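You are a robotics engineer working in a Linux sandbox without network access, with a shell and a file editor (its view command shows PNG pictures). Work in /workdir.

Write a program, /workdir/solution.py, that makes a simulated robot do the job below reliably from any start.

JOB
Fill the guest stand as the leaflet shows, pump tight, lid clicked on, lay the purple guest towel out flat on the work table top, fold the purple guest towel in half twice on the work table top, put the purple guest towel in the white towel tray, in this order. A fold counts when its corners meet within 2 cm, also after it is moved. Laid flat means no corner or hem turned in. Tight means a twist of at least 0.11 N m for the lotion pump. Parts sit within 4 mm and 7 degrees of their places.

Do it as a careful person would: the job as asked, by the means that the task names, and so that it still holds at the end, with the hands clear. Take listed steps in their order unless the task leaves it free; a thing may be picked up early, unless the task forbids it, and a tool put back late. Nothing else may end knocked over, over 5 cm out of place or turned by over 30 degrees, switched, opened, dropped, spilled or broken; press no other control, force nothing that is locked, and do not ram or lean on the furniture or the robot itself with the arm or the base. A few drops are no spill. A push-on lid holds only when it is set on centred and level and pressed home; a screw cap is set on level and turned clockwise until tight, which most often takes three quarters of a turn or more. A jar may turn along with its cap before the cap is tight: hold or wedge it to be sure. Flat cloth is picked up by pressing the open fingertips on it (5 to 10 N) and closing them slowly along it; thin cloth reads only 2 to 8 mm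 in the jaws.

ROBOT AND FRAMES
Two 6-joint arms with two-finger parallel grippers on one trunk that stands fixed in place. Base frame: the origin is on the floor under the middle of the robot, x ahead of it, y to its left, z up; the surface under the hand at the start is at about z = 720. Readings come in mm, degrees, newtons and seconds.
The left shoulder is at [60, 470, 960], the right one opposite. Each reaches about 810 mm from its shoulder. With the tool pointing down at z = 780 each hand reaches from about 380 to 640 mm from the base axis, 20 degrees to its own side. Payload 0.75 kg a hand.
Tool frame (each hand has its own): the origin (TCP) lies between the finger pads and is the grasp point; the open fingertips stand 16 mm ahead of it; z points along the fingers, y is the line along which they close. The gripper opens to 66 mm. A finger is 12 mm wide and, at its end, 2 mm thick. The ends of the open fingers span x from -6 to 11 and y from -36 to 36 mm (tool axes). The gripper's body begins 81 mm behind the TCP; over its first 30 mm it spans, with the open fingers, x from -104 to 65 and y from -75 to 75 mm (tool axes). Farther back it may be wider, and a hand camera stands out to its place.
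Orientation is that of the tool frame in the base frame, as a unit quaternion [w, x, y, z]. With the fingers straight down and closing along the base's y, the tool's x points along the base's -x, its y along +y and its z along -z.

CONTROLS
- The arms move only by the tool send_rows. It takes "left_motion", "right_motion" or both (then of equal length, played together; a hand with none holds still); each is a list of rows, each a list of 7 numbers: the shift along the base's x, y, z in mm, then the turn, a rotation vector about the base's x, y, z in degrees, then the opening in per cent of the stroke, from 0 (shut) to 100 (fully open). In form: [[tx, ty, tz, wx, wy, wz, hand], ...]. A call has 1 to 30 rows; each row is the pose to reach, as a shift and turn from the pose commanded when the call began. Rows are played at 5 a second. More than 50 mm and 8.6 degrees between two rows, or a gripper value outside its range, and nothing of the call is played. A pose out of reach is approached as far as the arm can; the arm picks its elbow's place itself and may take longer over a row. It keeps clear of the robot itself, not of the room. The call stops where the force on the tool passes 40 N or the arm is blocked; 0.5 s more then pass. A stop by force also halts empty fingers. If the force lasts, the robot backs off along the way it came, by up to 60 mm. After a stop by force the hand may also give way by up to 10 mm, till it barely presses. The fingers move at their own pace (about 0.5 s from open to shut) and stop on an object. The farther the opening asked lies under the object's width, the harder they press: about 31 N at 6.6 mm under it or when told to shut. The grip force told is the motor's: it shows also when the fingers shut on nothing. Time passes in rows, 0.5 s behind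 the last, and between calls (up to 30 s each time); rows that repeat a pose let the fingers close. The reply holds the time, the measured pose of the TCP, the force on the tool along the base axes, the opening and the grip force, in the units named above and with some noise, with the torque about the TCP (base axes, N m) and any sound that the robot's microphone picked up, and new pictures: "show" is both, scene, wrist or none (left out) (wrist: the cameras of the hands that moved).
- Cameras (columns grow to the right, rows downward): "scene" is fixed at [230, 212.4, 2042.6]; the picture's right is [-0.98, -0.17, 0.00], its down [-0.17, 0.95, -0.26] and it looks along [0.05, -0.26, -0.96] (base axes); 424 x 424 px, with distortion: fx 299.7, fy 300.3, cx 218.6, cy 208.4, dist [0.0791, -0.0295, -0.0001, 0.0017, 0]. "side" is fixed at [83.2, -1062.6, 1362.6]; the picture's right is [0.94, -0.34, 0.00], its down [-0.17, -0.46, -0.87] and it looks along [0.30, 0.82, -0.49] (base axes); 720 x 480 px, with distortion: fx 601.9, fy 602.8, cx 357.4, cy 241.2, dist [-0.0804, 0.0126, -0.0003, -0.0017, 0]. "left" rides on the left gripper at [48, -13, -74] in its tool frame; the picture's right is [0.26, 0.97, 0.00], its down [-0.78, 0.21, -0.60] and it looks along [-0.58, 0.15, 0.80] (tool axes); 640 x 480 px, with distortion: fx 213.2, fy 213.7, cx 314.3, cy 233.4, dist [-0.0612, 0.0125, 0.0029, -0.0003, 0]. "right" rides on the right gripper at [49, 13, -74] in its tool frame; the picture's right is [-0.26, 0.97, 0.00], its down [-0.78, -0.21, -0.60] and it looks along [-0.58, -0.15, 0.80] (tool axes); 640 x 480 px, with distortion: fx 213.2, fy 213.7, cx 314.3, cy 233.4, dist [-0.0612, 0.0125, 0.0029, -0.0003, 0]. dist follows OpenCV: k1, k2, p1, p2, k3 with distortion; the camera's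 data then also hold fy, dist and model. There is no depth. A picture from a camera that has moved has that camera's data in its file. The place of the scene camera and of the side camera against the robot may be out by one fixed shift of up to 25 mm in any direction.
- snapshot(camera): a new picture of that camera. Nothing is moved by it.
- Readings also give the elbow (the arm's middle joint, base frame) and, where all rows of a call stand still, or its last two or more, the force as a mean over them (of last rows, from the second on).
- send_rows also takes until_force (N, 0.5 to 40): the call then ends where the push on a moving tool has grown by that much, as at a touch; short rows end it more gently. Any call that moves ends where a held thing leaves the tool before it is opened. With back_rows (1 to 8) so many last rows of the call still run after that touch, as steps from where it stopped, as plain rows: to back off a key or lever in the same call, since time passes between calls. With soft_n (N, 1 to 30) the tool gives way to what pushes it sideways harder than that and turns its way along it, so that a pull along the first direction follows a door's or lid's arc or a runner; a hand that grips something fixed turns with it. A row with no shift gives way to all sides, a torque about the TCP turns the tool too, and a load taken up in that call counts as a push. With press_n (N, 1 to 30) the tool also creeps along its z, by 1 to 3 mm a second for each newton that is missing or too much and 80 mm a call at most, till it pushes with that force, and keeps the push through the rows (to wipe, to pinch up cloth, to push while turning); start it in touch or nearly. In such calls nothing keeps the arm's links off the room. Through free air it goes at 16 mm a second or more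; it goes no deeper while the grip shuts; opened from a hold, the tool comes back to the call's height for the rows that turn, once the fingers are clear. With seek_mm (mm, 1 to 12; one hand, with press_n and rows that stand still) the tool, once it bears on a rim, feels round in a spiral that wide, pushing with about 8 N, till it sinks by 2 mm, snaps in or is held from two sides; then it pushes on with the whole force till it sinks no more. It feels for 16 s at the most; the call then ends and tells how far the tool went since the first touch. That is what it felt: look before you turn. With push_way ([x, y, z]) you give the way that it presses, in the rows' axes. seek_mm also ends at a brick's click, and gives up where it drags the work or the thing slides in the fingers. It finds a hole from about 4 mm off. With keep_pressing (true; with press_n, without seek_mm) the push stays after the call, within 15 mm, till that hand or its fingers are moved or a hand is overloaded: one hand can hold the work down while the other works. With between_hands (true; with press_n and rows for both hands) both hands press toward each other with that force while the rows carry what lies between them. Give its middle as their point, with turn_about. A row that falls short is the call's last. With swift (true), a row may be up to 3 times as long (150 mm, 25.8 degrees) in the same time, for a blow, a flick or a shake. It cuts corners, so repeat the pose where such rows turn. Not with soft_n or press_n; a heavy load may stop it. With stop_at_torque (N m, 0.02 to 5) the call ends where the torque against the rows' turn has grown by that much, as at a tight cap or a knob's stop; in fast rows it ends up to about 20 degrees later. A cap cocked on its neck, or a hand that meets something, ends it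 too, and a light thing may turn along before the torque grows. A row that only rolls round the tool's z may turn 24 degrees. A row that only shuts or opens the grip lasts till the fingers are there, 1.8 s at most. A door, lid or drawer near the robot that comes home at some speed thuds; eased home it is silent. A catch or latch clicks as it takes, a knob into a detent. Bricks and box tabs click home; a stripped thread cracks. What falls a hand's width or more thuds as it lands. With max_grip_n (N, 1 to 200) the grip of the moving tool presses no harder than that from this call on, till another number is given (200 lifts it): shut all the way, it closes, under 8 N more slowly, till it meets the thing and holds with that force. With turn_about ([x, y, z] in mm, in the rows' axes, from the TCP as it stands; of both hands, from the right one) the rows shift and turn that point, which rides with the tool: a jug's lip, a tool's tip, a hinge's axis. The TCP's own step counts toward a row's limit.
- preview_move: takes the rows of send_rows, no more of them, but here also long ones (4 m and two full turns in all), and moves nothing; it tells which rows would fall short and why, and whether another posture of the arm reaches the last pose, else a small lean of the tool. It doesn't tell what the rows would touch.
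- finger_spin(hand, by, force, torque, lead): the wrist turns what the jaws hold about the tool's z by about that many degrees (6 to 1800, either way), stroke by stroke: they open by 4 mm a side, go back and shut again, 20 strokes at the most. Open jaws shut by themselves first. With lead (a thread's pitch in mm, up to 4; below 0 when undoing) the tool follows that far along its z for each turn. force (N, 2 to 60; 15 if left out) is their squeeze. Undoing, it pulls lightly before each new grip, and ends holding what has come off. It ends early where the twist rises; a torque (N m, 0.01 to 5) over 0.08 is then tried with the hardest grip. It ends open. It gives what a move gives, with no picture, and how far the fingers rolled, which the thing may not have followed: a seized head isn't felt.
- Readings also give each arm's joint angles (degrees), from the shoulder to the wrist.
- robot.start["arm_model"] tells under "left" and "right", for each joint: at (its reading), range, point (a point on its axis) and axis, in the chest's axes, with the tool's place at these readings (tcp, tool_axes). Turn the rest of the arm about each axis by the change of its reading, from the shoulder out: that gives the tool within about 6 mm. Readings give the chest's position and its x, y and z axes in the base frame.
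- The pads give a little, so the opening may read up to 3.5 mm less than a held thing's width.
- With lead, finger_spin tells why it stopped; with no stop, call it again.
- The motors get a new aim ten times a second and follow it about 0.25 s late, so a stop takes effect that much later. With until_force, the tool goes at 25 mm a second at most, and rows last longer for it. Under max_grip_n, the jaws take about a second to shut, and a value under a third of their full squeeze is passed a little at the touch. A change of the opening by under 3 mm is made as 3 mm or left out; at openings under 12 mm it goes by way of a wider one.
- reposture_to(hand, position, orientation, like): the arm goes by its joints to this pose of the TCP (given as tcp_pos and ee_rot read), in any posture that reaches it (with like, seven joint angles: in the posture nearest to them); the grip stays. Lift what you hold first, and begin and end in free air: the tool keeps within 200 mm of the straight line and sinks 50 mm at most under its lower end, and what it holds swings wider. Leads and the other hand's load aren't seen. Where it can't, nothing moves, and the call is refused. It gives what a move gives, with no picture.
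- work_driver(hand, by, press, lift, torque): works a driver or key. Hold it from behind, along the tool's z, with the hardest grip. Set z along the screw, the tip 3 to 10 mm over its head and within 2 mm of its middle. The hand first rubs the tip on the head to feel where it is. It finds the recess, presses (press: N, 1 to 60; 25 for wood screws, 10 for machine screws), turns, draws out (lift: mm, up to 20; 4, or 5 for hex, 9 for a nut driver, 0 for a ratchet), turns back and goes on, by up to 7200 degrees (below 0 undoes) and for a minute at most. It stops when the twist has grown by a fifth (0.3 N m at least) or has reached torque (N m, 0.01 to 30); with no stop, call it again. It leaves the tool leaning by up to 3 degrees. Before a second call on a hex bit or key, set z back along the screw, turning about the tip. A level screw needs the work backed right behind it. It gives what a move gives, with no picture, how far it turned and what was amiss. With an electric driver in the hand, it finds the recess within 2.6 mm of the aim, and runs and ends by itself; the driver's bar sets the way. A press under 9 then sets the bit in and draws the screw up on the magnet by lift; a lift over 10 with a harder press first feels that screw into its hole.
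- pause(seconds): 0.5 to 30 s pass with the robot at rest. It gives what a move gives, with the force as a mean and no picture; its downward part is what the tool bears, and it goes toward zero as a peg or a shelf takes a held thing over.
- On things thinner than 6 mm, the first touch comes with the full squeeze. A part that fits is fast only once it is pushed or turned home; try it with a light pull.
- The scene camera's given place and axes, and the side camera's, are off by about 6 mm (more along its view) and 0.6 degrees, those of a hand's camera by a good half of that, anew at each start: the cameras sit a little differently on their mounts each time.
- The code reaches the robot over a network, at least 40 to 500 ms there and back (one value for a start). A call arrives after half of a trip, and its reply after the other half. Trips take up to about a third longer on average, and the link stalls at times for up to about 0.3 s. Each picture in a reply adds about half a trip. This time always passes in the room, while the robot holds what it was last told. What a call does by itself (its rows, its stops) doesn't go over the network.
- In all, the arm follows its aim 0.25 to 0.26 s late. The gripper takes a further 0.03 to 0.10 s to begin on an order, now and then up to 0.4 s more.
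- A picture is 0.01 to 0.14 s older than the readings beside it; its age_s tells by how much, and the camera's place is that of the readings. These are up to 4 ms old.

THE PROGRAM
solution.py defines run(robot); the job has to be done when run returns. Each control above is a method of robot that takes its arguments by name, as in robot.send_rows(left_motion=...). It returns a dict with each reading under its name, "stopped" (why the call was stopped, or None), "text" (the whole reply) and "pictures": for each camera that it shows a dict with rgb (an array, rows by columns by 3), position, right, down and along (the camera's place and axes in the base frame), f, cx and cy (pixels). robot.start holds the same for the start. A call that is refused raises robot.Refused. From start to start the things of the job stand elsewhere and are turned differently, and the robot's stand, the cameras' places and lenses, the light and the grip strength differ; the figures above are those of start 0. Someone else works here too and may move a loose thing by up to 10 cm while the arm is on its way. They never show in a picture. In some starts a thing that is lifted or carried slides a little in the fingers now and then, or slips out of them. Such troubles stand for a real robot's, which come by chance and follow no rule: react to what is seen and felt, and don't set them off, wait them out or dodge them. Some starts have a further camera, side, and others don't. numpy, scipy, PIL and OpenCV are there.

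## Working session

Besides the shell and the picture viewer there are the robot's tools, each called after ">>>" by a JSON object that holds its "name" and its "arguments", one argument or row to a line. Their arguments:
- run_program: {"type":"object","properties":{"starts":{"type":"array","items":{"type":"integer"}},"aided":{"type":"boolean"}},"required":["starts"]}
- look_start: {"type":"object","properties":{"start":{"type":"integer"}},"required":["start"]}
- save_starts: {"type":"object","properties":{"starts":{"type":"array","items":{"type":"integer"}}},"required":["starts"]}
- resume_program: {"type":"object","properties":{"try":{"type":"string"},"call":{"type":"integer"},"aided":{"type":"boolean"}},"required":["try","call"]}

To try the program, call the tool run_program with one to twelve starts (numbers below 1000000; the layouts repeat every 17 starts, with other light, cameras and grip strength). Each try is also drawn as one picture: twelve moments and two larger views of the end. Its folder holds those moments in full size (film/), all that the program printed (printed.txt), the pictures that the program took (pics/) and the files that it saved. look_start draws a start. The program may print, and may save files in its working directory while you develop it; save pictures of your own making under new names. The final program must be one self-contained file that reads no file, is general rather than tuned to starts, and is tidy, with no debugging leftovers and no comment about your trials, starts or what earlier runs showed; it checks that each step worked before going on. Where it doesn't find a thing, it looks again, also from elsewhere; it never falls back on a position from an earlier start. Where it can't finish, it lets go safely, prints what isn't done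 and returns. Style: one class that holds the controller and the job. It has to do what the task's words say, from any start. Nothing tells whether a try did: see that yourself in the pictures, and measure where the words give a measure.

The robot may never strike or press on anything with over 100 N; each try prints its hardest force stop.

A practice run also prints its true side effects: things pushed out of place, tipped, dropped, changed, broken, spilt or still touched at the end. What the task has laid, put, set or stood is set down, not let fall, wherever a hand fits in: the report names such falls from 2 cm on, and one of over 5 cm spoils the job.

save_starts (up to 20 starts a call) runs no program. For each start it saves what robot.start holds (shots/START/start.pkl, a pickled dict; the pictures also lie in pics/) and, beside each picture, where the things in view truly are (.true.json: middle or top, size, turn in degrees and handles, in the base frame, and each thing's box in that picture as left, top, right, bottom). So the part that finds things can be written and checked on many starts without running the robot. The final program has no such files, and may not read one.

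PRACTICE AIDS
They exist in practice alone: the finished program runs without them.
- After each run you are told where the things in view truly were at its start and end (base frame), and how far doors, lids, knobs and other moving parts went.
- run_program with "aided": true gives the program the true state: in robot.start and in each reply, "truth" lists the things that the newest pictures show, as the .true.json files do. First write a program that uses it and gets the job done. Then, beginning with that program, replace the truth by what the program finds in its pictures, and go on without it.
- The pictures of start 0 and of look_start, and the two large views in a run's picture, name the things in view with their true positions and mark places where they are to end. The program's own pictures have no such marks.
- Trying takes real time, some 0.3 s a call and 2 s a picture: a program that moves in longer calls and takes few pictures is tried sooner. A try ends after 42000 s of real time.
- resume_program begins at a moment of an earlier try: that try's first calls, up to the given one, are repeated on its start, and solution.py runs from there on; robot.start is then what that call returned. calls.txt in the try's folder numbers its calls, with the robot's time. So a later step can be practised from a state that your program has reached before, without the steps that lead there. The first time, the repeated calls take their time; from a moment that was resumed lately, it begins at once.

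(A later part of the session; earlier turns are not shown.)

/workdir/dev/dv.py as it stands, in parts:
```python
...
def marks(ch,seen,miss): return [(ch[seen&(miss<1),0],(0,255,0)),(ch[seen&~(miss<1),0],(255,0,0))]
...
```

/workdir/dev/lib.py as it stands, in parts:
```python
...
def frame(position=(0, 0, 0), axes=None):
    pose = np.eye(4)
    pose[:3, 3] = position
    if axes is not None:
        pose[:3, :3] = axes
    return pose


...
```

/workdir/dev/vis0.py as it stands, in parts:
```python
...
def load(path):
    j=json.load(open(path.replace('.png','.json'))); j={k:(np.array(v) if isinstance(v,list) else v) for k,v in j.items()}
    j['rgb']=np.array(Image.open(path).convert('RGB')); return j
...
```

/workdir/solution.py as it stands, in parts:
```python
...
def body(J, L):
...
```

```bash
cd /workdir/dev && tail -c +29001 job_towel.py; wc *.py | tail -1; wc core.py arms.py shapes.py things.py cloth.py job_*.py
```

```text
('left', fold - FOLDED / 2 * outward, TABLE + 16)[0]
        *self.fold, size = box_of(outline, outward)
        return outline, size

    def see_layers(self, height=180, aside=0):
        """The corners of the folded towel's layers, as far as they show from above."""
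        point, axes = stack_of(*self.fold)
        self.stand_by(OTHER[self.hand_for(point)])
        view = self.look_down(self.hand_for(point), point - 5 * axes.sum(0), height, angle_of(axes.sum(0)) + aside)
        return layer_corners(view, point, axes, self.bed(point, 0) + 13)

    def corners_meet(self):
        """Whether the folded towel's corners meet; as a shadow may pass for a hem, it is looked at twice if need be."""
        for height, aside in ((180, 0), (165, -25)):
            corners = self.see_layers(height, aside)
            say('NOTE layers', len(corners), round(cdist(corners, corners).max(initial=0)), len(self.robot.log))
            if len(corners) and cdist(corners, corners).max() < MEETING:
                return True
        return False

    def take_upper(self, point, axes):
        """Pinch up the upper layers at the folded towel's corner, feeling for the height at which the others stay; gives the hand or None."""
        corner = SimpleNamespace(point=point, edges=axes, inward=unit(axes.sum(0)), angle=90, flaw=0)
        hand, height = self.hand_for(point), 16
        grasp = self.corner_grasp(hand, corner, self.fold[0])
        if grasp is None:
            return None
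        self.stand_by(OTHER[hand])
        self.travel(hand, lifted(grasp, 90), 40)
        for most in (6.5, 6.5, 9.5, 9.5, STROKE, STROKE):
            gap = self.pinch(hand, lifted(grasp, height), 40, 3, 40 - height)
            peek(self, self.robot, 'upper %d' % height)
            if 2.8 < gap < most:
                return hand
            self.grip({hand: 40}, 5)
            height += 4 if gap > 2.8 else -5
        return None

    def unfold(self):
        """Lift the twice folded towel by a corner and draw it out on the table."""
        outline = self.see_folded(*self.fold)[0]
        hand = self.take_upper(*stack_of(*self.fold)) or self.take_anyhow(outline, [])
        self.fold, self.hem = None, []
        self.draw_out(hand)

    def fold_towel(self):
        """Lay the towel out and fold it twice; a strip from an earlier attempt is kept if it is still in shape."""
        if self.fold:
            self.unfold()
        strip = self.hem and self.see_strip()
        if not strip:
            self.fold_lengthwise(self.flatten())
            strip = self.see_strip()
        if not strip:
            raise Trouble('the first fold came out crooked')
        if not self.fold_across(*strip):
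            raise Trouble('the second fold came out crooked')

    def draw_into_tray(self, fold, outward):
        """Take the towel by its fold and draw it over the rim into the tray; hanging, its layers would part."""
        def along(*stops):
            return {'left': [np.r_[tray[:2, 3] + ahead * way, height] for ahead, height in stops
                             if ahead > min(60, (fold - tray[:2, 3]) @ way)]}

        point = fold - (BITE - 10) / 2 * outward
        point = np.r_[point, self.bed(point, -32) + 5]
        grasp = tool_at(point, self.aloft('left', point, angle_of(outward) - 90)[:3, :3] @ turn([9, 0, 0]))
        if self.pinch('left', grasp, BITE + 10, 5, 35) < 3:
            raise Trouble('the folded towel could not be taken')
        self.look('left')
        tray = self.board('white tray')
        way = max((sign * tray[:2, k] for sign in (1, -1) for k in (0, 1)), key=lambda way: way @ (tray[:2, 3] - fold + 900 * outward))
        self.move('left', lifted(self.pose('left'), TABLE + 65 - self.tips('left')[2]))
        self.lead(along((-125, 70), (-30, 70), (50, 60), (76, 45), (67, 25)), {'left': angle_of(way) - 90}, within=6, speed=60, show=True)
        self.move('left', lifted(self.pose('left'), TABLE + 12 - self.tips('left')[2]), speed=20, touch=True)
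        self.grip({'left': 46}, 10)
        self.move('left', lifted(self.pose('left'), 110), show=True)
        peek(self, self.robot, 'TRAY')

    def stow_towel(self):
        """Put the folded towel into the tray, and see that all of it lies there and is still folded."""
        for _ in range(4):
            try:
                self.draw_into_tray(*self.see_edge(*self.fold, TABLE + 15))
            except Trouble as trouble:
                print(trouble)
                self.put_down()
            outline, size = self.see_folded(self.tips('left')[:2], turn([0, 0, self.heading('left')])[:2, 1])
            say('NOTE stowed', size, np.abs(apply(inverse(self.board('white tray')), np.c_[outline, 0 * outline[:, 0]])).max(0))
            if (np.abs(size - [FOLDED + 2, 2 * HALF_STRIP]) > [22, 18]).any() or not self.corners_meet():
                raise Trouble("the towel's layers have shifted")
            if self.over('white tray', np.c_[outline, np.full(len(outline), TABLE)], 2).all():
                return
        raise Trouble('the towel would not go into the tray')

    def put_towel_away(self):
        self.fold_towel()
        self.stow_towel()
 10582  67915 618811 total
   216   1249   9448 core.py
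   108    737   5364 arms.py
    84    639   4514 shapes.py
   229   1950  14357 things.py
   171   1288   9444 cloth.py
   288   1823  15810 job_base.py
    67    311   3315 job_main.py
   701   4485  40347 job_stand.py
   575   4145  34178 job_towel.py
  2439  16627 136777 total
```

```bash
cd /workdir/dev && sed -n 260,452p job_stand.py
```

```text
    def holding(self, foot, heading):
        """The tool pose in which the load stands upright with its foot at foot."""
        axes = tool_axes(heading)
        up = axes @ self.in_hand[:3, 2]
        tilt = np.cross(up, [0, 0, 1])
        return tool_at(foot, turn(unit(tilt) * np.degrees(np.arccos(min(1.0, up[2])))) @ axes, self.in_hand[:3, 3])

    def load_foot(self):
        return (self.pose('right') @ self.in_hand)[:3, 3]

    def align(self, target, heading, within, under=None):
        """Bring the load's foot to target(), by sight; under is the thing that it is to go onto."""
        for _ in range(6):
            view = self.look('right')
            if not self.see_load(view):
                raise Trouble(f'the {self.load} slipped')
            if under:
                foot, share = self.check(under, view)
                say('    under', round(share, 2), foot - self.where(under))
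                if share > 0.3 and np.linalg.norm(foot - self.where(under)) < 3:
                    self.note(under, np.r_[foot[:2], self.where(under)[2]])
            goal, miss = self.holding(target(), heading), self.load_foot() - target()
            if self.room('right', goal, self.gap('right'), self.obstacles([under])) < -2 or self.room_in_joints('right', goal) < 0:
                raise Trouble(f'the {self.load} has tipped in the fingers')
            if np.hypot(*miss[:2]) < within and abs(miss[2]) < 2 and np.abs(offset(goal, self.pose('right'))[3:]).max() < 1:
                break
            if self.move('right', nudged(goal, np.r_[miss * 0.15, 0, 0, 0]), speed=40, show=True):
                raise Trouble(f'the {self.load} could not be brought over its place')
        say('  aligned', _, miss)

    def carry(self, target, rise, skip=(), headings=HEADINGS):
        """Carry the load until its foot hovers by rise over target; gives the hand's heading."""
        poses = [(abs(heading) / 30, self.holding(target, heading)) for heading in headings]
        best = self.roomiest(poses, min(STROKE, self.gap('right') + 14), skip, rise + 25)
        self.travel('right', lifted(best, rise), speed=100, show=True)
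        return next(heading for heading, (_, pose) in zip(headings, poses) if pose is best)

    def lower(self, foot, heading):
        """Lower the load toward foot, with the soft arm as a spring; gives how far above it the load has stayed."""
        self.move('right', self.holding(foot, heading), speed=25, touch=True)
        return self.load_foot()[2] - foot[2]

    def hook(self, rim, heading, side):
        """Tip the load, lower its near side past a rim, draw it against that, which centres it, and level it.

        side is 1 for a cap that goes over the rim and -1 for a foot that goes into it."""
        out, left = turn([0, 0, self.bearing('right', rim)])[:, :2].T

        def pose(shift, rise, force, tilt):
            foot = self.pressing('right', rim + side * shift * out + [0, 0, rise], force)
            return tool_at(foot, turn(-tilt * left) @ self.holding(foot, heading)[:3, :3], self.in_hand[:3, 3])

        self.move('right', [pose(-4, 7, 0, 8), pose(-4, -1, 1, 8)], speed=25, touch=True)
        self.move('right', pose(2.5, -2, 1.5, 8), speed=15, touch=True)
        self.move('right', pose(1.5, -5.5, 2.5, -1), speed=10, touch=True, show=True)
        self.see_load(self.look('right'))

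    def insert(self, place, depth, heading, within=0.7, under=None, force=2.5, probe=1.5, straight=8):
        """Lower the load onto place(), which lies by depth under the rim that it has to pass.

        The camera tells distance poorly, so further tries lie by probe nearer and farther;
        after so many straight tries the load is hooked in."""
        for count, shift in enumerate((0, -1, 1, 0, -2, 2, -1, 1)[:straight + 4]):
            def seat(rise=0.0):
                return place() + (count < straight) * shift * probe * turn([0, 0, heading])[:, 0] + [0, 0, rise]

            if count < straight:
                self.align(lambda: seat(depth + 4), heading, within, under)
                self.lower(seat(max(-2, depth - 8)), heading)
            else:
                self.align(lambda: seat(depth + 7), heading, 1.2)
                self.hook(seat(depth), heading, -1)
            say('  lowered', self.load_foot()[2] - seat(depth - 8)[2], self.load_foot() - seat(), self.reply['right_force'])
            if self.load_foot()[2] < seat(depth - 3.5)[2]:
                self.lower(self.pressing('right', seat(), force), heading)
                say('  seated', self.load_foot() - seat(), self.reply['right_force'])
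                if self.load_foot()[2] < seat(min(5, depth / 2))[2]:
                    return
            self.move('right', lifted(self.pose('right'), seat(depth + 7)[2] - self.load_foot()[2]), speed=40, show=True)
        raise Trouble(f'the {self.load} would not go into its place')

    def let_go(self):
        """Open the fingers and draw the hand up clear of the load; within the dish's rim they have hardly room to open."""
        name, top = self.load, BULK[self.load][1]
        self.move('right', self.pose('right'))
        self.note(name, self.load_foot())
        self.load = None
        if name == 'soap' and self.tips('right')[2] < self.where('dish')[2] + BULK['dish'][1] + 3:
            self.grip({'right': self.gap('right') + 4.5}, 4)
            self.move('right', lifted(self.pose('right'), 8), speed=30)
        self.grip({'right': min(STROKE, self.gap('right') + 14)}, 4)
        self.move('right', lifted(self.pose('right'), self.where(name)[2] + top + 15 - self.tips('right')[2]), speed=70, show=True)

    # ------------------------------------------------------------ filling the stand

    def place_of(self, name):
        """Where the foot of a thing belongs."""
        well, height = PLACES[name]
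        return apply(self.board('stand'), [*WELLS[well][:2], STAND_TOP - WELL_DEPTH + height])

    def seat(self, name):
        """Stand a thing in its well."""
        self.pick(name, self.place_of(name))
        heading = self.carry(self.place_of(name), WELL_DEPTH + 12)
        self.insert(lambda: self.place_of(name), WELL_DEPTH, heading, straight={'dish': 0, 'pot': 4}.get(name, 2))
        self.empty.discard(name)
        self.let_go()
        self.confirm(name)

    def confirm(self, name):
        """See that a thing which has just been let go stands in its place."""
        place = self.place_of(name)
        foot, share = self.check(name, self.look('right'), place)
        say('check', name, foot - place, round(share, 2), rel(self.robot, name))
        if share > 0.4 and np.linalg.norm(foot - place) < 2.5:
            return self.note(name, (foot + place) / 2)
        foot, share = self.check(name, self.look_down('right', place - [40, 0, 0], 240), self.place_of(name))
        say('check again', foot - self.place_of(name), round(share, 2))
        if (share < 0.3 or np.linalg.norm(foot - self.place_of(name)) > 5) and name != 'lid':
            raise Trouble(f'the {name} is not in its place')
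        self.note(name, self.place_of(name))

    def spare_spot(self, name, grasp=None):
        """A free spot of the tray for a thing, out of the way of the hand at grasp; the far right is filled first."""
        (radius, top), others = BULK[name], self.cylinders([name])
        spots = np.array([(x, y, TRAY_FLOOR) for x in range(-20, 73 - int(radius), 3) for y in range(-72, 73, 3)])

        def room_at(p):
            gaps = [np.hypot(p[0] - x, p[1] - y) - r - radius for x, y, r, _, _ in others]
            if grasp is not None and min(gaps) > 0:
                gaps.append(self.room('right', grasp, 22, surface_of([(p[0], p[1], radius, p[2], p[2] + top)])))
            return min(*gaps, 9)

        places = apply(self.board('blue tray'), spots)
        return places[np.argmax([room_at(p) for p in places] + spots @ [0.04, -0.004, 0])]

    def set_aside(self, spot):
        """Set the load down on spot as it was when it was taken; if it has tipped since, that levels it."""
        self.in_hand = self.as_taken
        heading = self.carry(spot, 16)
        self.settle('right', self.holding(spot + [0, 0, 8], heading), 2, 2)
        self.lower(self.pressing('right', spot, 3), heading)
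        self.let_go()

    def put_back(self):
        """Return a load that cannot stand by itself to where it was taken from."""
        self.travel('right', lifted(self.taken_at, 50), speed=100)
        self.settle('right', lifted(self.taken_at, 50))
        self.move('right', self.taken_at, speed=40, until_force=12)
        self.load = None
        self.grip({'right': self.gap('right') + 14})
        self.move('right', lifted(self.pose('right'), 50), speed=70)

    def park(self, name, grasp=None):
        """Set a thing aside on the tray, out of the way of the hand at grasp."""
        spot = self.spare_spot(name, grasp)
        self.pick(name, spot)
        self.set_aside(spot)

    def lay_soap(self):
        self.pick('soap', self.place_of('soap'))
        heading = self.carry(self.place_of('soap'), 22, ['dish'])
        self.insert(lambda: self.place_of('soap'), 8, heading, 1.2)
        self.let_go()
        self.confirm('soap')

    def close_pot(self):
        """Set the lid on the pot and press it until it clicks."""
        self.pick('lid', self.place_of('lid'))

        def rim(rise=0.0):
            return self.where('pot') + [0, 0, BULK['pot'][1] + rise]

        heading, self.heard = self.carry(rim(), 14, ['pot']), ''
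        for force in (14, 18, 22, 26):
            self.align(lambda: rim(7), heading, 1.2)
            self.hook(rim(), heading, 1)
            say('  lowered', self.load_foot()[2] - rim(-8)[2], self.load_foot() - rim(), self.heard)
            if 'snap' not in self.heard:
                self.call('send_rows', right_motion=[[0.0] * 6 + [self.opening['right'] * 100 / STROKE]] * 5, press_n=force, seek_mm=6)
                say('  lid', force, self.load_foot() - rim(), self.heard)
            if 'snap' not in self.heard and self.load_foot()[2] < rim(-4)[2]:
                self.bear_down(heading, force + 6)
                say('  lid', force + 6, self.load_foot() - rim(), self.heard)
            if 'snap' in self.heard:
                self.let_go()
                return self.confirm('lid')
            self.move('right', lifted(self.pose('right'), 30), speed=40, show=True)
        raise Trouble('the lid would not click on')

    def heading(self, hand='right'):
        return heading_of(self.pose(hand))
```

```bash
cd /workdir/dev && cat shapes.py things.py
```

```text
# ---------------------------------------------------------------- colours

def tint_of(rgb, table):
    """Per pixel: redness, blueness and lightness as logarithms, each against the table's colour."""
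    logs = np.log((cv2.GaussianBlur(rgb.astype(np.float32), (0, 0), 0.8) + 8) / (np.float32(table) + 8))
    return np.dstack([logs[..., 0] - logs[..., 1], logs[..., 2] - logs[..., 1], logs.mean(2)])


def table_colour(pic, cam, hidden):
    """The colour of the bare table in a picture, or None if little of it shows."""
    x, y = np.meshgrid(np.arange(260, 780, 8.0), np.arange(-560, 420, 8.0))
    pixels = project(pic, cam, np.stack([x, y, TABLE + 0 * x], -1)).reshape(-1, 2)
    colours = sample(pic['rgb'], pixels)[sample(1 - hidden, pixels, cv2.BORDER_CONSTANT) > 0].astype(float)
    red, green, blue = colours.T
    colours = colours[(red > 1.05 * green) & (green > 1.12 * blue) & (green > 70) & (red < 1.5 * green)]
    return np.median(colours, axis=0) if len(colours) > 40 else None


# ---------------------------------------------------------------- the stand and the trays

STAND_TOP, WELL_DEPTH, TRAY_FLOOR = 24.0, 14.0, 5.0
WELLS = {'dish': (-33.7, 42.0, 22.3), 'flask': (30.5, 70.1, 21.6), 'mug': (28.5, -3.0, 26.0), 'pot': (-32.0, -52.0, 23.6)}
PLACES = {'mug': ('mug', 0), 'flask': ('flask', 0), 'pump': ('flask', 33), 'pot': ('pot', 0), 'dish': ('dish', 0),
          'lid': ('pot', 32), 'soap': ('dish', 19)}       # the well, and how far over its floor the thing's foot belongs
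SOCKET, SOCKET_DEPTH = np.array([36.1, -74.0, 50.0]), 38.0
BOARDS = {'stand': (66.0, 105.0, STAND_TOP), 'blue tray': (87.5, 112.5, 11.0), 'white tray': (117.5, 112.5, 30.0)}


def board_pose(place):
    return frame([place[0], place[1], TABLE], turn([0, 0, place[2]]))


def board_outline(name, eye, empty=()):
    """Chords of a board's edges that show from eye, in its own frame, and their contrasts."""
    a, b, z = BOARDS[name]
    corners = np.array([(a, -b, z), (a, b, z), (-a, b, z), (-a, -b, z)])
    parts = []
    for start, end in zip(corners, np.roll(corners, -1, 0)):
        way = unit(end - start)
        facing = (eye - start) @ np.cross(way, [0, 0, 1])
        if name == 'stand':
            if facing < 0 or facing > 25:
                parts.append((stroke(start, end, 32), (1 if facing < 0 else -1, 0, 0)))
        elif name == 'blue tray':
            parts.append((stroke(start + 14 * way, end - 14 * way, 32), (0, 0.3, 1)))
        elif facing < 0:
            parts.append((stroke(start + 14 * way, end - 14 * way, 32), (-0.3, 0, 1)))
        else:
            parts.append((stroke(start + 14 * way, end - 14 * way, 32) - [0, 0, z - 1], (-0.3, 0, 1)))
    if name == 'stand':
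        parts += [(ring((x, y, z), r, 32), (1, 0, 0)) for well, (x, y, r) in WELLS.items() if well in empty]
        parts += [(ring(SOCKET, 6.7, 16), (1, 0, 0))] * ('socket' in empty)
    return np.concatenate([c for c, _ in parts]), np.concatenate([np.tile(k, (len(c), 1)) for c, k in parts]).astype(float)


def board_likeness(name, tint):
    red, blue, light = np.moveaxis(tint, -1, 0)
    if name == 'stand':
        return (light < -0.4) & (red > -0.12) & (blue < 0.55)
    if name == 'blue tray':
        return (red < -0.35) & (blue > 0.5)
    return (light > -0.15) & (blue > 0.22) & (red < -0.06) & (red > -0.4) & (blue < 0.75)


def board_guesses(name, view, count=3):
    """The likeliest places of a board in a view, from its colour."""
    a, b, z = BOARDS[name]
    cell = 5.0
    x, y = np.meshgrid(np.arange(100, 850, cell), np.arange(-700, 600, cell), indexing='ij')
    pixels = project(view.pic, view.cam, np.stack([x, y, TABLE + z + 0 * x], -1))
    votes = np.where(board_likeness(name, view.tint), 1, -0.6).astype(np.float32) * (1 - view.hidden)
    votes = sample(votes, pixels, cv2.BORDER_CONSTANT)
    u, v = np.meshgrid(*[np.arange(-40, 41) * cell] * 2, indexing='ij')
    found = []
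    for yaw in range(-45, 45, 6) if name == 'white tray' else range(-24, 25, 6):
        c, s = np.cos(np.radians(yaw)), np.sin(np.radians(yaw))
        out = np.maximum(np.abs(c * u + s * v) - a, np.abs(c * v - s * u) - b)
        kernel = np.where(out < 0, 1.0, np.where(out < 25, -1.0, 0)).astype(np.float32)
        score = cv2.filter2D(votes, -1, kernel, borderType=cv2.BORDER_CONSTANT)
        best = np.unravel_index(score.argmax(), score.shape)
        found.append((score[best], x[best], y[best], yaw))
    return [np.array(f[1:], float) for f in sorted(found, reverse=True)[:count]]


# ---------------------------------------------------------------- the round things

DARKER, LIGHTER, ANY = (-1, 0, 0), (1, 0, 0), (0, 0, 0)

# grip: (width, height of the fingertips); solids: (radius, foot, top); rings: (radius, height, side that shows, change of Lab outward);
# skin: change of Lab across the silhouette; tint: redness, blueness and their spreads, found at spots: (radius, height).
THINGS = {
    'mug': SimpleNamespace(
        grip=(51.0, 52.0), solids=[(25.5, 0, 75)], skin=(0, 0.9, -0.4), tint=(-0.78, 0.28, 0.2, 0.2), spots=[(24, 75), (18, 75)],
        rings=[(25.9, 75, 'all', (-0.6, 0.8, 0)), (22.6, 75, 'all', LIGHTER), (25.5, 0, 'near', (0, 0.9, -0.4))]),
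    'flask': SimpleNamespace(
        grip=(42.0, 36.0), solids=[(21, 0, 56.3), (9.5, 64, 76)], skin=(0, -0.7, 0.7), tint=(0.09, 0.64, 0.14, 0.24), spots=[(17, 60), (12, 64), (7, 76)],
        rings=[(4.75, 76, 'all', LIGHTER), (9.5, 76, 'all', ANY), (21, 56.3, 'far', ANY), (21, 56.3, 'near', DARKER),
               (20.8, 0, 'near', (0, -0.7, 0.7))]),
    'pot': SimpleNamespace(
        grip=(46.0, 21.0), solids=[(23, 0, 40)], skin=DARKER, tint=(-0.22, 0.39, 0.15, 0.16), spots=[(22, 40), (7, 34)],
        rings=[(23, 40, 'all', DARKER), (19.9, 40, 'all', LIGHTER), (23, 0, 'near', DARKER)]),
    'dish': SimpleNamespace(
        grip=(58.0, 15.0), solids=[(29, 14, 28), (21.7, 0, 14)], skin=DARKER, tint=(-0.16, 0.33, 0.14, 0.16), spots=[(27, 28), (18, 22), (8, 22)],
        rings=[(29, 28, 'far', DARKER), (25.5, 28, 'all', LIGHTER), (28.7, 14, 'near', DARKER)]),
    'soap': SimpleNamespace(
        grip=(43.0, 12.5), solids=[(21.5, 2, 20)], skin=(-0.5, -0.85, 0), tint=(0.08, 0.37, 0.22, 0.16), spots=[(17, 22), (8, 22)],
        rings=[(21.5, 20, 'far', (-0.5, -0.85, 0)), (21.5, 2, 'near', (-0.5, -0.85, 0))]),
    'lid': SimpleNamespace(
        grip=(13.0, 14.5), solids=[(26, 0, 12), (6.5, 12, 24)], skin=(-0.7, 0, -0.7), tint=(-0.04, 0.04, 0.14, 0.16), spots=[(22, 12), (14, 12)],
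        rings=[(26, 12, 'far', (-0.7, 0, -0.7)), (26, 0, 'near', (-0.7, 0, -0.7)), (6.5, 24, 'near', DARKER)]),
    'pump': SimpleNamespace(
        grip=(26.6, 38.0), solids=[(13.3, 33, 47.5), (8.5, 55, 65)], skin=(0, 0, -1), tint=(0.07, -0.36, 0.18, 0.32), spots=[(5, 65), (11, 47.5)],
        rings=[(13.3, 47.5, 'far', (0, 0, -1)), (12.6, 33, 'near', (0, 0, -1)), (8.5, 65, 'all', ANY)]),
    'brush': SimpleNamespace(grip=(12.0, 55.0), solids=[(6, 0, 155)], tint=(-0.08, -0.36, 0.14, 0.24)),
}
TUBE = SimpleNamespace(solids=[(2.7, 0, 12)], skin=DARKER, rings=[(2.7, 0, 'near', DARKER)] * 2)
PUMP_FOOT = 2.0      # the tip of the pump's tube stands this far over the tray's floor
PUMP_LOOSE = 39.0    # and this far over the flask's foot before it is screwed down
TWIST = 0.16         # N m at which the pump is taken to be tight
COLLAR, NOZZLE = 49.0, (25.0, 60.0)
BEARINGS = np.arange(-180, 180, 2.0)
FIXTURES = {'socket': [(9.5, 24, 50)], 'holder': [(9, 0, 45)], 'brush': [(7, 0, 125), (14, 125, 155)]}
BULK = {name: (max(s[0] for s in thing.solids), max(s[2] for s in thing.solids)) for name, thing in THINGS.items()}
BULK.update(pump=(14, 65), brush=(10, 155))


def nozzle_votes(view, foot):
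    """For each of BEARINGS, how much the view shows a gold bar with two edges that way from the head of the pump at foot."""
    out = np.c_[np.cos(np.radians(BEARINGS)), np.sin(np.radians(BEARINGS)), 0 * BEARINGS][:, None]
    axis = foot + [0, 0, NOZZLE[1]] + np.arange(10, NOZZLE[0])[:, None] * out
    across = unit(np.cross(out, axis - view.cam[:3, 3]))
    pixels = project(view.pic, view.cam, np.array([axis + side * across for side in np.arange(-4.5, 5)]))
    lab = sample(view.lab, pixels)
    crosswise, lengthwise = (np.linalg.norm(np.gradient(lab, axis=k), axis=-1) for k in (0, 2))
    edges = ((crosswise - lengthwise) / (crosswise + lengthwise + 6) * (1 - sample(view.hidden, pixels))).mean(2)
    gold = np.clip((lab[3:7, ..., 2].mean(0) - 5) / 10, 0, 1).mean(1)
    return gaussian_filter1d(np.minimum(edges[:4].max(0), edges[6:].max(0)) + 0.3 * gold, 1.2, mode='wrap')


def blocked(points, eye, cylinders):
    """Which points are hidden from eye by upright cylinders (x, y, radius, foot, top)."""
    way, hidden = eye - points, np.zeros(len(points), bool)
    rise = np.where(np.abs(way[:, 2]) < 1e-6, 1e-6, way[:, 2])
    for x, y, radius, foot, top in cylinders:
        low, high = np.sort([(foot + 0.5 - points[:, 2]) / rise, (top - 0.5 - points[:, 2]) / rise], axis=0).clip(0, 1)
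        out = points[:, :2] - [x, y]
        nearest = np.clip(-(out * way[:, :2]).sum(1) / (way[:, :2] ** 2).sum(1).clip(1e-6), low, high)
        hidden |= (high > low) & (np.linalg.norm(out + nearest[:, None] * way[:, :2], axis=1) < radius - 0.5)
    return hidden


def round_outline(thing, eye):
    """Chords of a round thing's edges that show from eye, in its own frame, and their contrasts."""
    parts = []
    for radius, height, side, contrast in thing.rings:
        chords = ring((0, 0, height), radius, int(12 + 1.5 * radius))
        near = ((eye - chords[:, 0])[:, :2] * chords[:, 0, :2]).sum(1) > 0
        parts.append((chords[{'all': near | ~near, 'near': near, 'far': ~near}[side]], contrast))
    distance, bearing = np.hypot(*eye[:2]), np.arctan2(eye[1], eye[0])
    for radius, foot, top in thing.solids:
        if distance > radius + 3:
            for sign, ends in ((-1, (top, foot)), (1, (foot, top))):
                a = bearing + sign * np.arccos(radius / distance)
                line = [np.array([radius * np.cos(a), radius * np.sin(a), z]) for z in ends]
                parts.append((stroke(*line, int(2 + (top - foot) * distance / np.linalg.norm(eye) / 3)), thing.skin))
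    chords = np.concatenate([c for c, _ in parts])
    contrast = np.concatenate([np.tile(k, (len(c), 1)) for c, k in parts]).astype(float)
    shown = ~blocked(chords[:, 0], eye, [(0, 0, *solid) for solid in thing.solids])
    return chords[shown], contrast[shown]


def brush_outline(eye):
    """Like round_outline, for the brush's handle and neck."""
    toward = unit(eye - [0, 0, 6])
    side = unit(np.cross([0, 0, 1], toward))
    profile = [(6, 6), (6, 50), (6, 87), (3.6, 115), (3.6, 126)]
    ends = [[sign * radius * side + [0, 0, z] for radius, z in profile][::sign] for sign in (-1, 1)]
    chords = [stroke(a, b, int(np.linalg.norm(b - a) / 3)) for line in ends for a, b in zip(line, line[1:])]
    dome = apply(frame([0, 0, 6], np.c_[side, np.cross(toward, side), toward]), ring((0, 0, 0), 6, 36)[19:])
    chords = np.concatenate(chords + [dome])
    return chords, np.zeros((len(chords), 3))


def tint_likeness(view, tint):
    return np.exp(-0.5 * (((view.tint[..., :2] - np.float32(tint[:2])) / np.float32(tint[2:])) ** 2).sum(2))


def tint_share(thing, view, pose, others=()):
    """How well the tint at the spots of a thing at pose agrees with its own."""
    spots = apply(pose, np.concatenate([ring((0, 0, z), r, 12)[:, 0] for r, z in thing.spots]))
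    pixels = project(view.pic, view.cam, spots)
    shown = (sample(1 - view.covered, pixels, cv2.BORDER_CONSTANT) > 0) & ~blocked(spots, view.cam[:3, 3], others)
    return sample(tint_likeness(view, thing.tint), pixels)[shown].sum() / max(shown.sum(), 6)


def round_guesses(thing, view, feet, count=3):
    """Of the places feet, those where the picture looks most like the thing: (score, place) each."""
    clear = (1 - view.hidden).astype(np.float32)

    def mean_at(image, places, points):
        pixels = project(view.pic, view.cam, places[:, None] + points)
        weight = sample(clear, pixels, cv2.BORDER_CONSTANT)
        return sample(image, pixels), weight / np.maximum(weight.sum(1, keepdims=True), 0.6 * len(points))

    spots = np.concatenate([ring((0, 0, z), r, 8)[:, 0] for r, z in thing.spots])
    colour = np.prod(mean_at(tint_likeness(view, thing.tint), feet, spots), axis=0).sum(1)
    feet, colour = feet[colour > 0.25], colour[colour > 0.25]
    if not len(feet):
        return []
    radius, height, _, contrast = max(thing.rings, key=lambda r: r[:2])
    contrast = contrast if any(contrast) else thing.skin
    image = view.lab @ np.float32(contrast)
    inner, weight = mean_at(image, feet, ring((0, 0, height), radius - 1.7, 20)[:, 0])
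    outer, _ = mean_at(image, feet, ring((0, 0, height), radius + 2.3, 20)[:, 0])
    score, found = colour * (np.tanh((outer - inner) / 10) * weight).sum(1), []
    while len(found) < count and score.max() > 0.08:
        found.append((score.max(), feet[score.argmax()]))
        score = np.where(np.linalg.norm(feet - found[-1][1], axis=1) < 8, 0, score)
    return found


def brush_guesses(view, level):
    """The likeliest pose of the lying brush at that level, with its head either way."""
    cell = 2.5
    x, y = np.meshgrid(np.arange(150, 700, cell), np.arange(-680, -100, cell), indexing='ij')
    pixels = project(view.pic, view.cam, np.stack([x, y, level + 0 * x], -1))
    votes = sample((tint_likeness(view, THINGS['brush'].tint) - 0.4) * (1 - view.hidden), pixels, cv2.BORDER_CONSTANT)
    u, v = np.meshgrid(*[np.arange(-36, 37) * cell] * 2, indexing='ij')
    found = []
    for yaw in range(0, 180, 4):
        c, s = np.cos(np.radians(yaw)), np.sin(np.radians(yaw))
        out = np.maximum(np.abs(c * u + s * v) - 77, np.abs(c * v - s * u) - 5)
        kernel = np.where(out < 0, 1.0, np.where((out > 3) & (out < 10), -0.6, 0)).astype(np.float32)
        score = cv2.filter2D(votes, -1, kernel, borderType=cv2.BORDER_CONSTANT)
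        best = np.unravel_index(score.argmax(), score.shape)
        found.append((score[best], x[best], y[best], yaw))
    _, x, y, yaw = max(found)
    return [frame([x, y, level], turn([0, 0, yaw + back]) @ turn([0, 90, 0])) @ frame([0, 0, -77]) for back in (0, 180)]


def box_corners(low, high):
    return np.array(np.meshgrid(*zip(low, high))).reshape(3, -1).T.astype(float)


def fit_brush_head(view, foot):
    """How far the standing brush's top is off its axis (x, y), which way its bristles point, and how well that fits."""
    handle = [np.r_[ring((0, 0, a), p, 8)[:, 0], ring((0, 0, b), q, 8)[:, 0]] for p, a, q, b in ((6, 45, 6, 87), (6, 87, 3.6, 128))]
    head, bristles = box_corners((-5.3, -2.3, 128), (5.3, 2.3, 154.5)), box_corners((6, -3.5, 130), (14, 3.5, 152))
    corner = project(view.pic, view.cam, foot + [0, 0, 140]) - 70
    tint = sample(view.tint, corner + np.dstack(np.meshgrid(*[np.arange(280) / 2] * 2)))
    white = np.clip((tint[..., 1] - 0.7 * tint[..., 0]) / 0.25, 0, 1) - 0.5
    yellow = np.clip((-tint[..., 1] - 0.5 * tint[..., 0]) / 0.25, 0, 1) - 0.5

    def agreement(x):
        pose = frame(foot, turn(np.degrees([-x[1], x[0], 0]) / 150) @ turn([0, 0, x[2]]))
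        parts = [(part, 1) for part in handle] + [(head, 1), (bristles, 2)][::1 if apply(inverse(pose), view.cam[:3, 3])[0] > 5 else -1]
        labels = np.zeros(white.shape, np.uint8)
        for points, label in parts:
            pixels = 16 * (project(view.pic, view.cam, apply(pose, points)) - corner)
            cv2.fillConvexPoly(labels, cv2.convexHull(pixels.astype(np.int32)), label, cv2.LINE_8, 3)
        votes = yellow[labels == 1], white[labels == 2]
        return votes[0].sum() + 2 * votes[1].sum(), 0.5 + min(votes[0].mean(), votes[1].mean())

    best = np.array(max(((x, y, a) for x in range(-8, 9, 4) for y in range(-8, 9, 4) for a in range(-180, 180, 24)), key=agreement), float)
    for size in (2, 2, 1, 1, 0.5, 0.5, 0.25):
        best = max(best + size * np.array(np.meshgrid(*[(0, -1, 1)] * 3)).reshape(3, -1).T * [1, 1, 5], key=agreement)
    return best[:2], wrap(best[2]), agreement(best)[1]


def fit_round(thing, view, pose, spread, others=(), reaches=(9, 6, 4, 2.5), hidden=None):
    """Fit a round thing near pose; spread is the covariance of its shift and turn, or their deviations.

    Gives the pose, its covariance, and the share of its visible outline that lies on edges."""
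    eye, hidden = view.cam[:3, 3], view.hidden if hidden is None else hidden
    local = apply(inverse(pose), eye)
    chords, contrast = brush_outline(local) if thing is THINGS['brush'] else round_outline(thing, local)
    free = ~blocked(apply(pose, chords[:, 0]), eye, others)
    x, cov, seen, miss = fit_edges(view.lab, lambda x: project(view.pic, view.cam, apply(nudged(pose, x), chords)),
                                   lambda x, c: (free & (sample(hidden, c[:, 0]) == 0), contrast),
                                   np.zeros(6), spread, reaches)
    return nudged(pose, x), cov, (miss < 1.0).sum() / max(seen.sum(), 0.5 * len(chords))


# ---------------------------------------------------------------- room for the hand

def hand_boxes(hand, opening):
    """Boxes, as lowest and highest corners in the tool frame, that hold the fingers, the body and the cameras."""
    side = 1 if hand == 'right' else -1
    boxes = [((-32, -76, -112), (32, 76, -79)), ((-106, -25, -140), (0, 25, -79)), ((-40, -40, -220), (40, 40, -112)),
             ((25, 13 * side - 17, -110), (67, 13 * side + 17, -60))]
    for back, front, inner, outer, low, high in ((-6, 11, 0, 4.5, 8, 16), (-9, 12, 0, 8.5, 0, 8), (-14, 16, 1.5, 17, -20, 0),
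                                                 (-23, 22, 3.5, 27, -45, -20), (-27, 27, 6, 29, -66, -45), (-27, 27, 0, 42, -80, -66)):
        boxes += [((back, opening / 2 + inner, low), (front, opening / 2 + outer, high)),
                  ((back, -opening / 2 - outer, low), (front, -opening / 2 - inner, high))]
    return np.array(boxes, float)


def surface_of(cylinders):
    """Points on upright cylinders (x, y, radius, foot, top)."""
    rings = [ring((x, y, z), radius, 16)[:, 0] for x, y, radius, foot, top in cylinders
             for z in np.linspace(foot, top, int(2 + (top - foot) / 12))]
    return np.concatenate(rings + [ring((x, y, top), radius / 2, 6)[:, 0] for x, y, radius, _, top in cylinders])


def room_between(boxes, pose, points):
    """The least distance from the points, and from the table, to boxes that are given in the frame pose."""
    local = apply(inverse(pose), points)[:, None]
    beyond = np.maximum(boxes[:, 0] - local, local - boxes[:, 1])
    distance = np.linalg.norm(beyond.clip(0), axis=2) + beyond.max(2).clip(None, 0)
    lowest = (boxes[:4] * pose[2, :3]).min(1).sum(1).min() + pose[2, 3]
    return min(distance.min(), lowest - TABLE)
```

```bash
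cd /workdir/dev && cat > strip.py <<'EOF'
import ast, re
DEV = {'say', 'peek', 'show_corners', 'mark'}
def is_dev(n):
    if isinstance(n, ast.Expr) and isinstance(n.value, ast.Call) and isinstance(n.value.func, ast.Name) and n.value.func.id in DEV: return True
    if isinstance(n, ast.If) and not n.orelse and (all(is_dev(b) for b in n.body) or (n.body[0].lineno == n.lineno and is_dev(n.body[-1]))): return True
    return False
def strip(src):
    tree = ast.parse(src); lines = src.split('\n'); cuts = []
    def walk(n):
        for c in ast.iter_child_nodes(n):
            if isinstance(c, ast.stmt) and is_dev(c): cuts.append(c)
            else: walk(c)
    walk(tree)
    for c in sorted(cuts, key=lambda c: (-c.lineno, -c.col_offset)):
        assert c.lineno == c.end_lineno
        l = lines[c.lineno - 1]; new = l[:c.col_offset] + l[c.end_col_offset:]
        new = re.sub(r'[; ]+$', '', new)
        lines[c.lineno - 1] = new if new.strip() else '\0'
        if not new.strip() and any(d is not c and d.lineno == c.lineno and d.col_offset < c.col_offset for d in cuts): raise SystemExit('?')
    return '\n'.join(l for l in lines if l != '\0')
def lint(src):
    tree = ast.parse(src); out = []
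    top = set()
    for n in tree.body:
        if isinstance(n, (ast.FunctionDef, ast.ClassDef)): top.add(n.name)
        elif isinstance(n, (ast.Import, ast.ImportFrom)): top |= {a.asname or a.name for a in n.names}
        else: top |= {m.id for m in ast.walk(n) if isinstance(m, ast.Name) and isinstance(m.ctx, ast.Store)}
    loads = {m.id for m in ast.walk(tree) if isinstance(m, ast.Name) and isinstance(m.ctx, ast.Load)}
    out.append(('unused top', sorted(top - loads)))
    attrs = {m.attr for m in ast.walk(tree) if isinstance(m, ast.Attribute) and isinstance(m.ctx, ast.Load)}
    stored = {m.attr for m in ast.walk(tree) if isinstance(m, ast.Attribute) and isinstance(m.ctx, ast.Store)}
    cls = [n for n in tree.body if isinstance(n, ast.ClassDef) and n.name == 'Job'][0]
    methods = {n.name for n in cls.body if isinstance(n, ast.FunctionDef)}
    consts = {m.id for n in cls.body if isinstance(n, ast.Assign) for m in ast.walk(n) if isinstance(m, ast.Name) and isinstance(m.ctx, ast.Store)}
    out.append(('unused methods', sorted((methods | stored | consts) - attrs)))
    selfs = {m.attr for m in ast.walk(cls) if isinstance(m, ast.Attribute) and isinstance(m.value, ast.Name) and m.value.id == 'self'}
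    out.append(('unknown attrs', sorted(selfs - methods - stored - consts)))
    import builtins
    for f in [n for n in tree.body + cls.body if isinstance(n, ast.FunctionDef)]:
        st = {m.id for m in ast.walk(f) if isinstance(m, ast.Name) and isinstance(m.ctx, ast.Store)} | {a.arg for a in ast.walk(f) if isinstance(a, ast.arg)} | \
             {m.name for m in ast.walk(f) if isinstance(m, (ast.FunctionDef, ast.ExceptHandler)) and m is not f and m.name}
        ld = {m.id for m in ast.walk(f) if isinstance(m, ast.Name) and isinstance(m.ctx, ast.Load)}
        if st - ld - {'_', 'self'}: out.append((f.name, 'unused', sorted(st - ld - {'_', 'self'})))
        und = ld - st - top - set(dir(builtins))
        if und: out.append((f.name, 'UNDEFINED', sorted(und)))
    return out
EOF
cat > head.py <<'EOF'
"""Fill the guest stand, then lay the guest towel out, fold it twice and put it in the towel tray.

All measuring is done with the hands' cameras: the outlines of the stand and the trays show where the soft
arms truly are, and the outlines of the things and of the towel show where these are. Lengths are in mm,
angles in degrees and forces in newtons; poses are 4 x 4 matrices in the base frame.
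"""
EOF
cat > build.py <<'EOF'
import sys,os,pickle,base64
parts=['head.py','core.py','arms.py','shapes.py','things.py','cloth.py','job_base.py','job_stand.py','job_towel.py','job_main.py']
os.chdir('/workdir/dev')
from strip import strip, lint
src=''.join(open(p).read() for p in parts if os.path.exists(p))
open('lib.py','w').write(src)
if len(sys.argv)>1:
    if sys.argv[1]=='final':
        out=strip(src)
        for l in lint(out): print(*l)
    else:
        saved='SAVED = None\n'
        if len(sys.argv)>2:
            run,n=sys.argv[2].split(':'); saved='SAVED = %r\n'%base64.b64encode(pickle.load(open(f'../runs/{run}/marks.pkl','rb'))[int(n)])
        out=src+open('hooks.py').read()+saved+open(sys.argv[1]).read()
    open('../solution.py','w').write(out)
EOF
python build.py final; wc ../solution.py; grep -n "say\|peek\|extra(\|rel(\|robot.log\|mark(" ../solution.py; awk 'length>140' ../solution.py | wc -l;  awk 'length>120' ../solution.py | wc -l; cat cloth.py
```

```text
unused top ['on_level']
unused methods ['__init__']
unknown attrs []
fit_mount unused ['c']
  2397  16349 133148 ../solution.py
13
108


# ---------------------------------------------------------------- the towel

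LONG, SHORT = 355.0, 275.0
HALF_STRIP = 72.0                                         # half its width when folded once
FOLDED = 178.0                                            # its length when folded twice
MEETING = 20.0                                            # how far apart its corners may then be
THIN = 0.8                                                # the least that cloth reads in the jaws
INSET = 11.0                                              # a corner is held this far along its hem
BITE, SPRING = 44.0, 41.5                                 # how much of the strip's end is pinched up, and springs out when let go
STAGGER = 10.0                                            # the first fold's top layer is set off by this: it comes out of the second longer
FACING = {'left': -90.0, 'right': 90.0}                   # headings of the hands when they hold an edge between them
CELL = 2.0
GRID = np.stack(np.meshgrid(np.arange(130, 850, CELL), np.arange(-560, 560, CELL), indexing='ij'), -1)


def purple(tint):
    """From 0 to 1: how much of each pixel is the towel's colour."""
    return np.clip(np.minimum((tint[..., 1] + tint[..., 0] - 0.1) / 0.6, (tint[..., 0] + 0.3) / 0.2), 0, 1)


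def towel_outline(views, level=TABLE + 3):
    """The towel's outline from above, counterclockwise in steps of CELL, and which of its points border on what no view shows."""
    cloth, weight = np.zeros((2, *GRID.shape[:2]))
    for view in views:
        points = np.dstack([GRID, np.full(GRID.shape[:2], level)])
        pixels = project(view.pic, view.cam, points)
        steep = unit(view.cam[:3, 3] - points)[..., 2] ** 12 * (sample(1 - view.hidden, pixels, cv2.BORDER_CONSTANT) > 0)
        cloth, weight = cloth + steep * sample(purple(view.tint), pixels), weight + steep
    seen = weight > 0.6 ** 12
    mask = cv2.morphologyEx((seen & (cloth > weight / 2)).astype(np.uint8), cv2.MORPH_CLOSE, np.ones((3, 3), np.uint8))
    contours = cv2.findContours(mask, cv2.RETR_EXTERNAL, cv2.CHAIN_APPROX_NONE)[0]
    if not contours:
        return np.zeros((0, 2)), np.zeros(0, bool)
    columns, rows = max(contours, key=cv2.contourArea)[:, 0].T
    points, unsure = GRID[rows, columns], cv2.dilate(1 - seen.astype(np.uint8), np.ones((5, 5), np.uint8))[rows, columns]
    points = sum(np.roll(points, k, 0) for k in (-1, 0, 1)) / 3
    along = np.r_[0, np.cumsum(np.linalg.norm(np.roll(points, -1, 0) - points, axis=1))]
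    even = [np.interp(np.arange(0, along[-1], CELL), along[:-1], v, period=along[-1]) for v in (*points.T, unsure)]
    return np.stack(even[:2], 1), even[2] > 0


def cross(a, b):
    return a[..., 0] * b[..., 1] - a[..., 1] * b[..., 0]


def area_of(outline):
    return cross(outline, np.roll(outline, -1, 0)).sum() / 2


def bends_of(outline, steps):
    """Where the outline, taken so many steps either way, makes its sharpest angles."""
    on, back = (np.roll(outline, k, 0) - outline for k in (-steps, steps))
    angles = np.degrees(np.arctan2(cross(on, back), (on * back).sum(1))) % 360
    return np.flatnonzero((angles < 130) & (angles <= np.min([np.roll(angles, k) for k in range(-steps - 1, steps + 2)], axis=0)))


def corner_at(outline, k, skip):
    """The corner at a bend of the outline: its place, its two edges' directions, its angle and how cleanly it is cut."""
    sides = [outline[(k + sign * (skip + np.arange(16))) % len(outline)] for sign in (1, -1)]
    edges = unit([side[-5:].mean(0) - side[:5].mean(0) for side in sides])
    rough = max(np.abs(cross(side - side.mean(0), edge)).max() for side, edge in zip(sides, edges))
    angle = np.degrees(np.arctan2(cross(*edges), edges[0] @ edges[1])) % 360
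    blunt, point = 0.0, outline[k]
    if 40 < angle < 140:
        meeting = sides[0].mean(0) + edges[0] * cross(sides[1].mean(0) - sides[0].mean(0), edges[1]) / cross(*edges)
        blunt = np.linalg.norm(meeting - point)
        point = meeting if blunt < 6 else point
    return SimpleNamespace(point=point, edges=edges, inward=unit(edges.sum(0)), angle=angle, flaw=rough + blunt, index=k)


def corners_of(outline, unsure):
    """The outline's corners in their order: the sharp ones, and round ones where there is no sharp one."""
    corners = []
    for steps, skip, most, apart in ((9, 3, 135, 0), (28, 17, 125, 34)):
        for k in bends_of(outline, steps):
            corner = corner_at(outline, k, skip)
            corner.flaw = max(corner.flaw, skip - 5)
            if corner.angle < most and not unsure[(k + np.arange(-8, 9)) % len(outline)].any() \
                    and all(abs(wrap(k - other.index, len(outline))) >= apart for other in corners):
                corners.append(corner)
    return sorted(corners, key=lambda corner: corner.index)


def doubt_in(corner):
    """How little a corner of the outline looks like one of the towel's own."""
    return corner.flaw + max((corner.angle - 100) / 3, (80 - corner.angle) / 12, 0)


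def on_outline(outline, a, b):
    """Whether a hem between two corners can lie all along the outline."""
    return min((b.index - a.index) % len(outline), (a.index - b.index) % len(outline)) * CELL < LONG + 30


def edge_of(outline, unsure, point, outward, half):
    """The outline's edge that faces outward, within half to either side of point: where it passes point, and which way it faces."""
    axes = np.array([outward, [-outward[1], outward[0]]])
    out, along = ((outline - point) @ axes.T).T
    facing = unit(np.roll(outline, -3, 0) - np.roll(outline, 3, 0)) @ axes[1] > 0.85
    chosen = facing & ~unsure & (np.abs(along) < half) & (np.abs(out) < 110)
    if chosen.sum() * CELL < 0.7 * half:
        return None
    slope, level = theilslopes(out[chosen], along[chosen], method='joint')[:2]
    return point + level * axes[0], unit(axes[0] - slope * axes[1])


def middle_of(outline, unsure, point, outward):
    """The middle of the folded towel's end at point, measured from its far side, the first fold, or else from its near side."""
    far = np.array([outward[1], -outward[0]]) * np.sign(outward[1])
    for way, half in ((far, HALF_STRIP), (-far, SHORT / 4)):
        side = edge_of(outline, unsure, point - 50 * outward + half * way, way, 35)
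        if side:
            return point + ((side[0] - point) @ way - half) * way
    return point


def rectangle_of(corners):
    """If there are four corners: the far ones by hand, and the lengths of the sides from the far one round; else None."""
    if len(corners) != 4:
        return None
    points = np.array([corner.point for corner in corners])
    k = np.argmax(points[:, 0] + np.roll(points[:, 0], -1))
    return {'right': corners[k], 'left': corners[(k + 1) % 4]}, np.roll(np.linalg.norm(np.roll(points, -1, 0) - points, axis=1), -k)


def box_of(outline, toward):
    """The least rectangle round an outline: the middle of its side that faces most that way, which way it faces, and
    the rectangle's size along and across that."""
    middle, size, angle = cv2.minAreaRect(outline.astype(np.float32))
    k = max(range(4), key=lambda k: turn([0, 0, angle + 90 * k])[:2, 0] @ toward)
    outward, size = turn([0, 0, angle + 90 * k])[:2, 0], np.roll(size, k)
    return middle + size[0] / 2 * outward, outward, size


def stack_of(fold, outward):
    """Where the corners of the twice folded towel belong, and the two ways that its hems run from there."""
    axes = np.array([[outward[1], -outward[0]], outward])
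    return fold - [HALF_STRIP, FOLDED] @ axes + 5 * axes.sum(0), axes


def hem_runs(image, cloth, shown):
    """For each cell of a picture of cloth, how far (mm) a sharp edge runs on from it along the rows."""
    slope = np.linalg.norm(cv2.GaussianBlur(np.gradient(image, axis=0), (7, 1), 0), axis=2)
    edge = (slope > 4.5 * np.median(slope[cloth > 0])) & (slope >= widened(slope, 7, 1)) & \
        (slope > 0.35 * widened(slope, 19, 1)) & shown & (widened(cloth, 9, 9) > 0)
    edge, run = widened(edge.astype(np.uint8), 3, 1), np.zeros_like(slope)
    for k in range(run.shape[1] - 2, -1, -1):
        run[:, k] = (widened(run[:, k + 1], 1 + 2 * (k % 2), 1)[:, 0] + 0.5) * (0.6 + 0.4 * edge[:, k])
    return run


def widened(image, rows, columns):
    return cv2.dilate(image, np.ones((rows, columns), np.uint8))


def layer_corners(view, point, axes, level):
    """The corners of the folded towel's layers that show from above point: where two hems end together."""
    steps = np.arange(-45, 70, 0.5)
    points = point + steps[:, None, None] * axes[0] + steps[None, :, None] * axes[1]
    pixels = project(view.pic, view.cam, np.dstack([points, np.full(points.shape[:2], level)]))
    shown = sample(1 - view.hidden, pixels, cv2.BORDER_CONSTANT) > 0
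    cloth = shown & (sample(purple(view.tint), pixels) > 0.5)
    cloth = cv2.morphologyEx(cloth.astype(np.uint8), cv2.MORPH_OPEN, np.ones((5, 5), np.uint8))
    if not cloth.any():
        return np.zeros((0, 2))
    image = sample(np.sqrt(view.pic['rgb'].astype(np.float32) + 5), pixels)
    image = cv2.GaussianBlur(image, (0, 0), 1.3) - cv2.GaussianBlur(image, (0, 0), 5)
    runs = [hem_runs(*(part.swapaxes(0, k) for part in (image, cloth, shown))).swapaxes(0, k).copy() for k in (0, 1)]
    around = [widened(run, 9, 9) for run in runs]
    return np.concatenate([points[(runs[k] > 14) & (runs[k] >= around[k]) & (around[1 - k] > 7)] + 1.5 * axes[1 - k] for k in (0, 1)])
```

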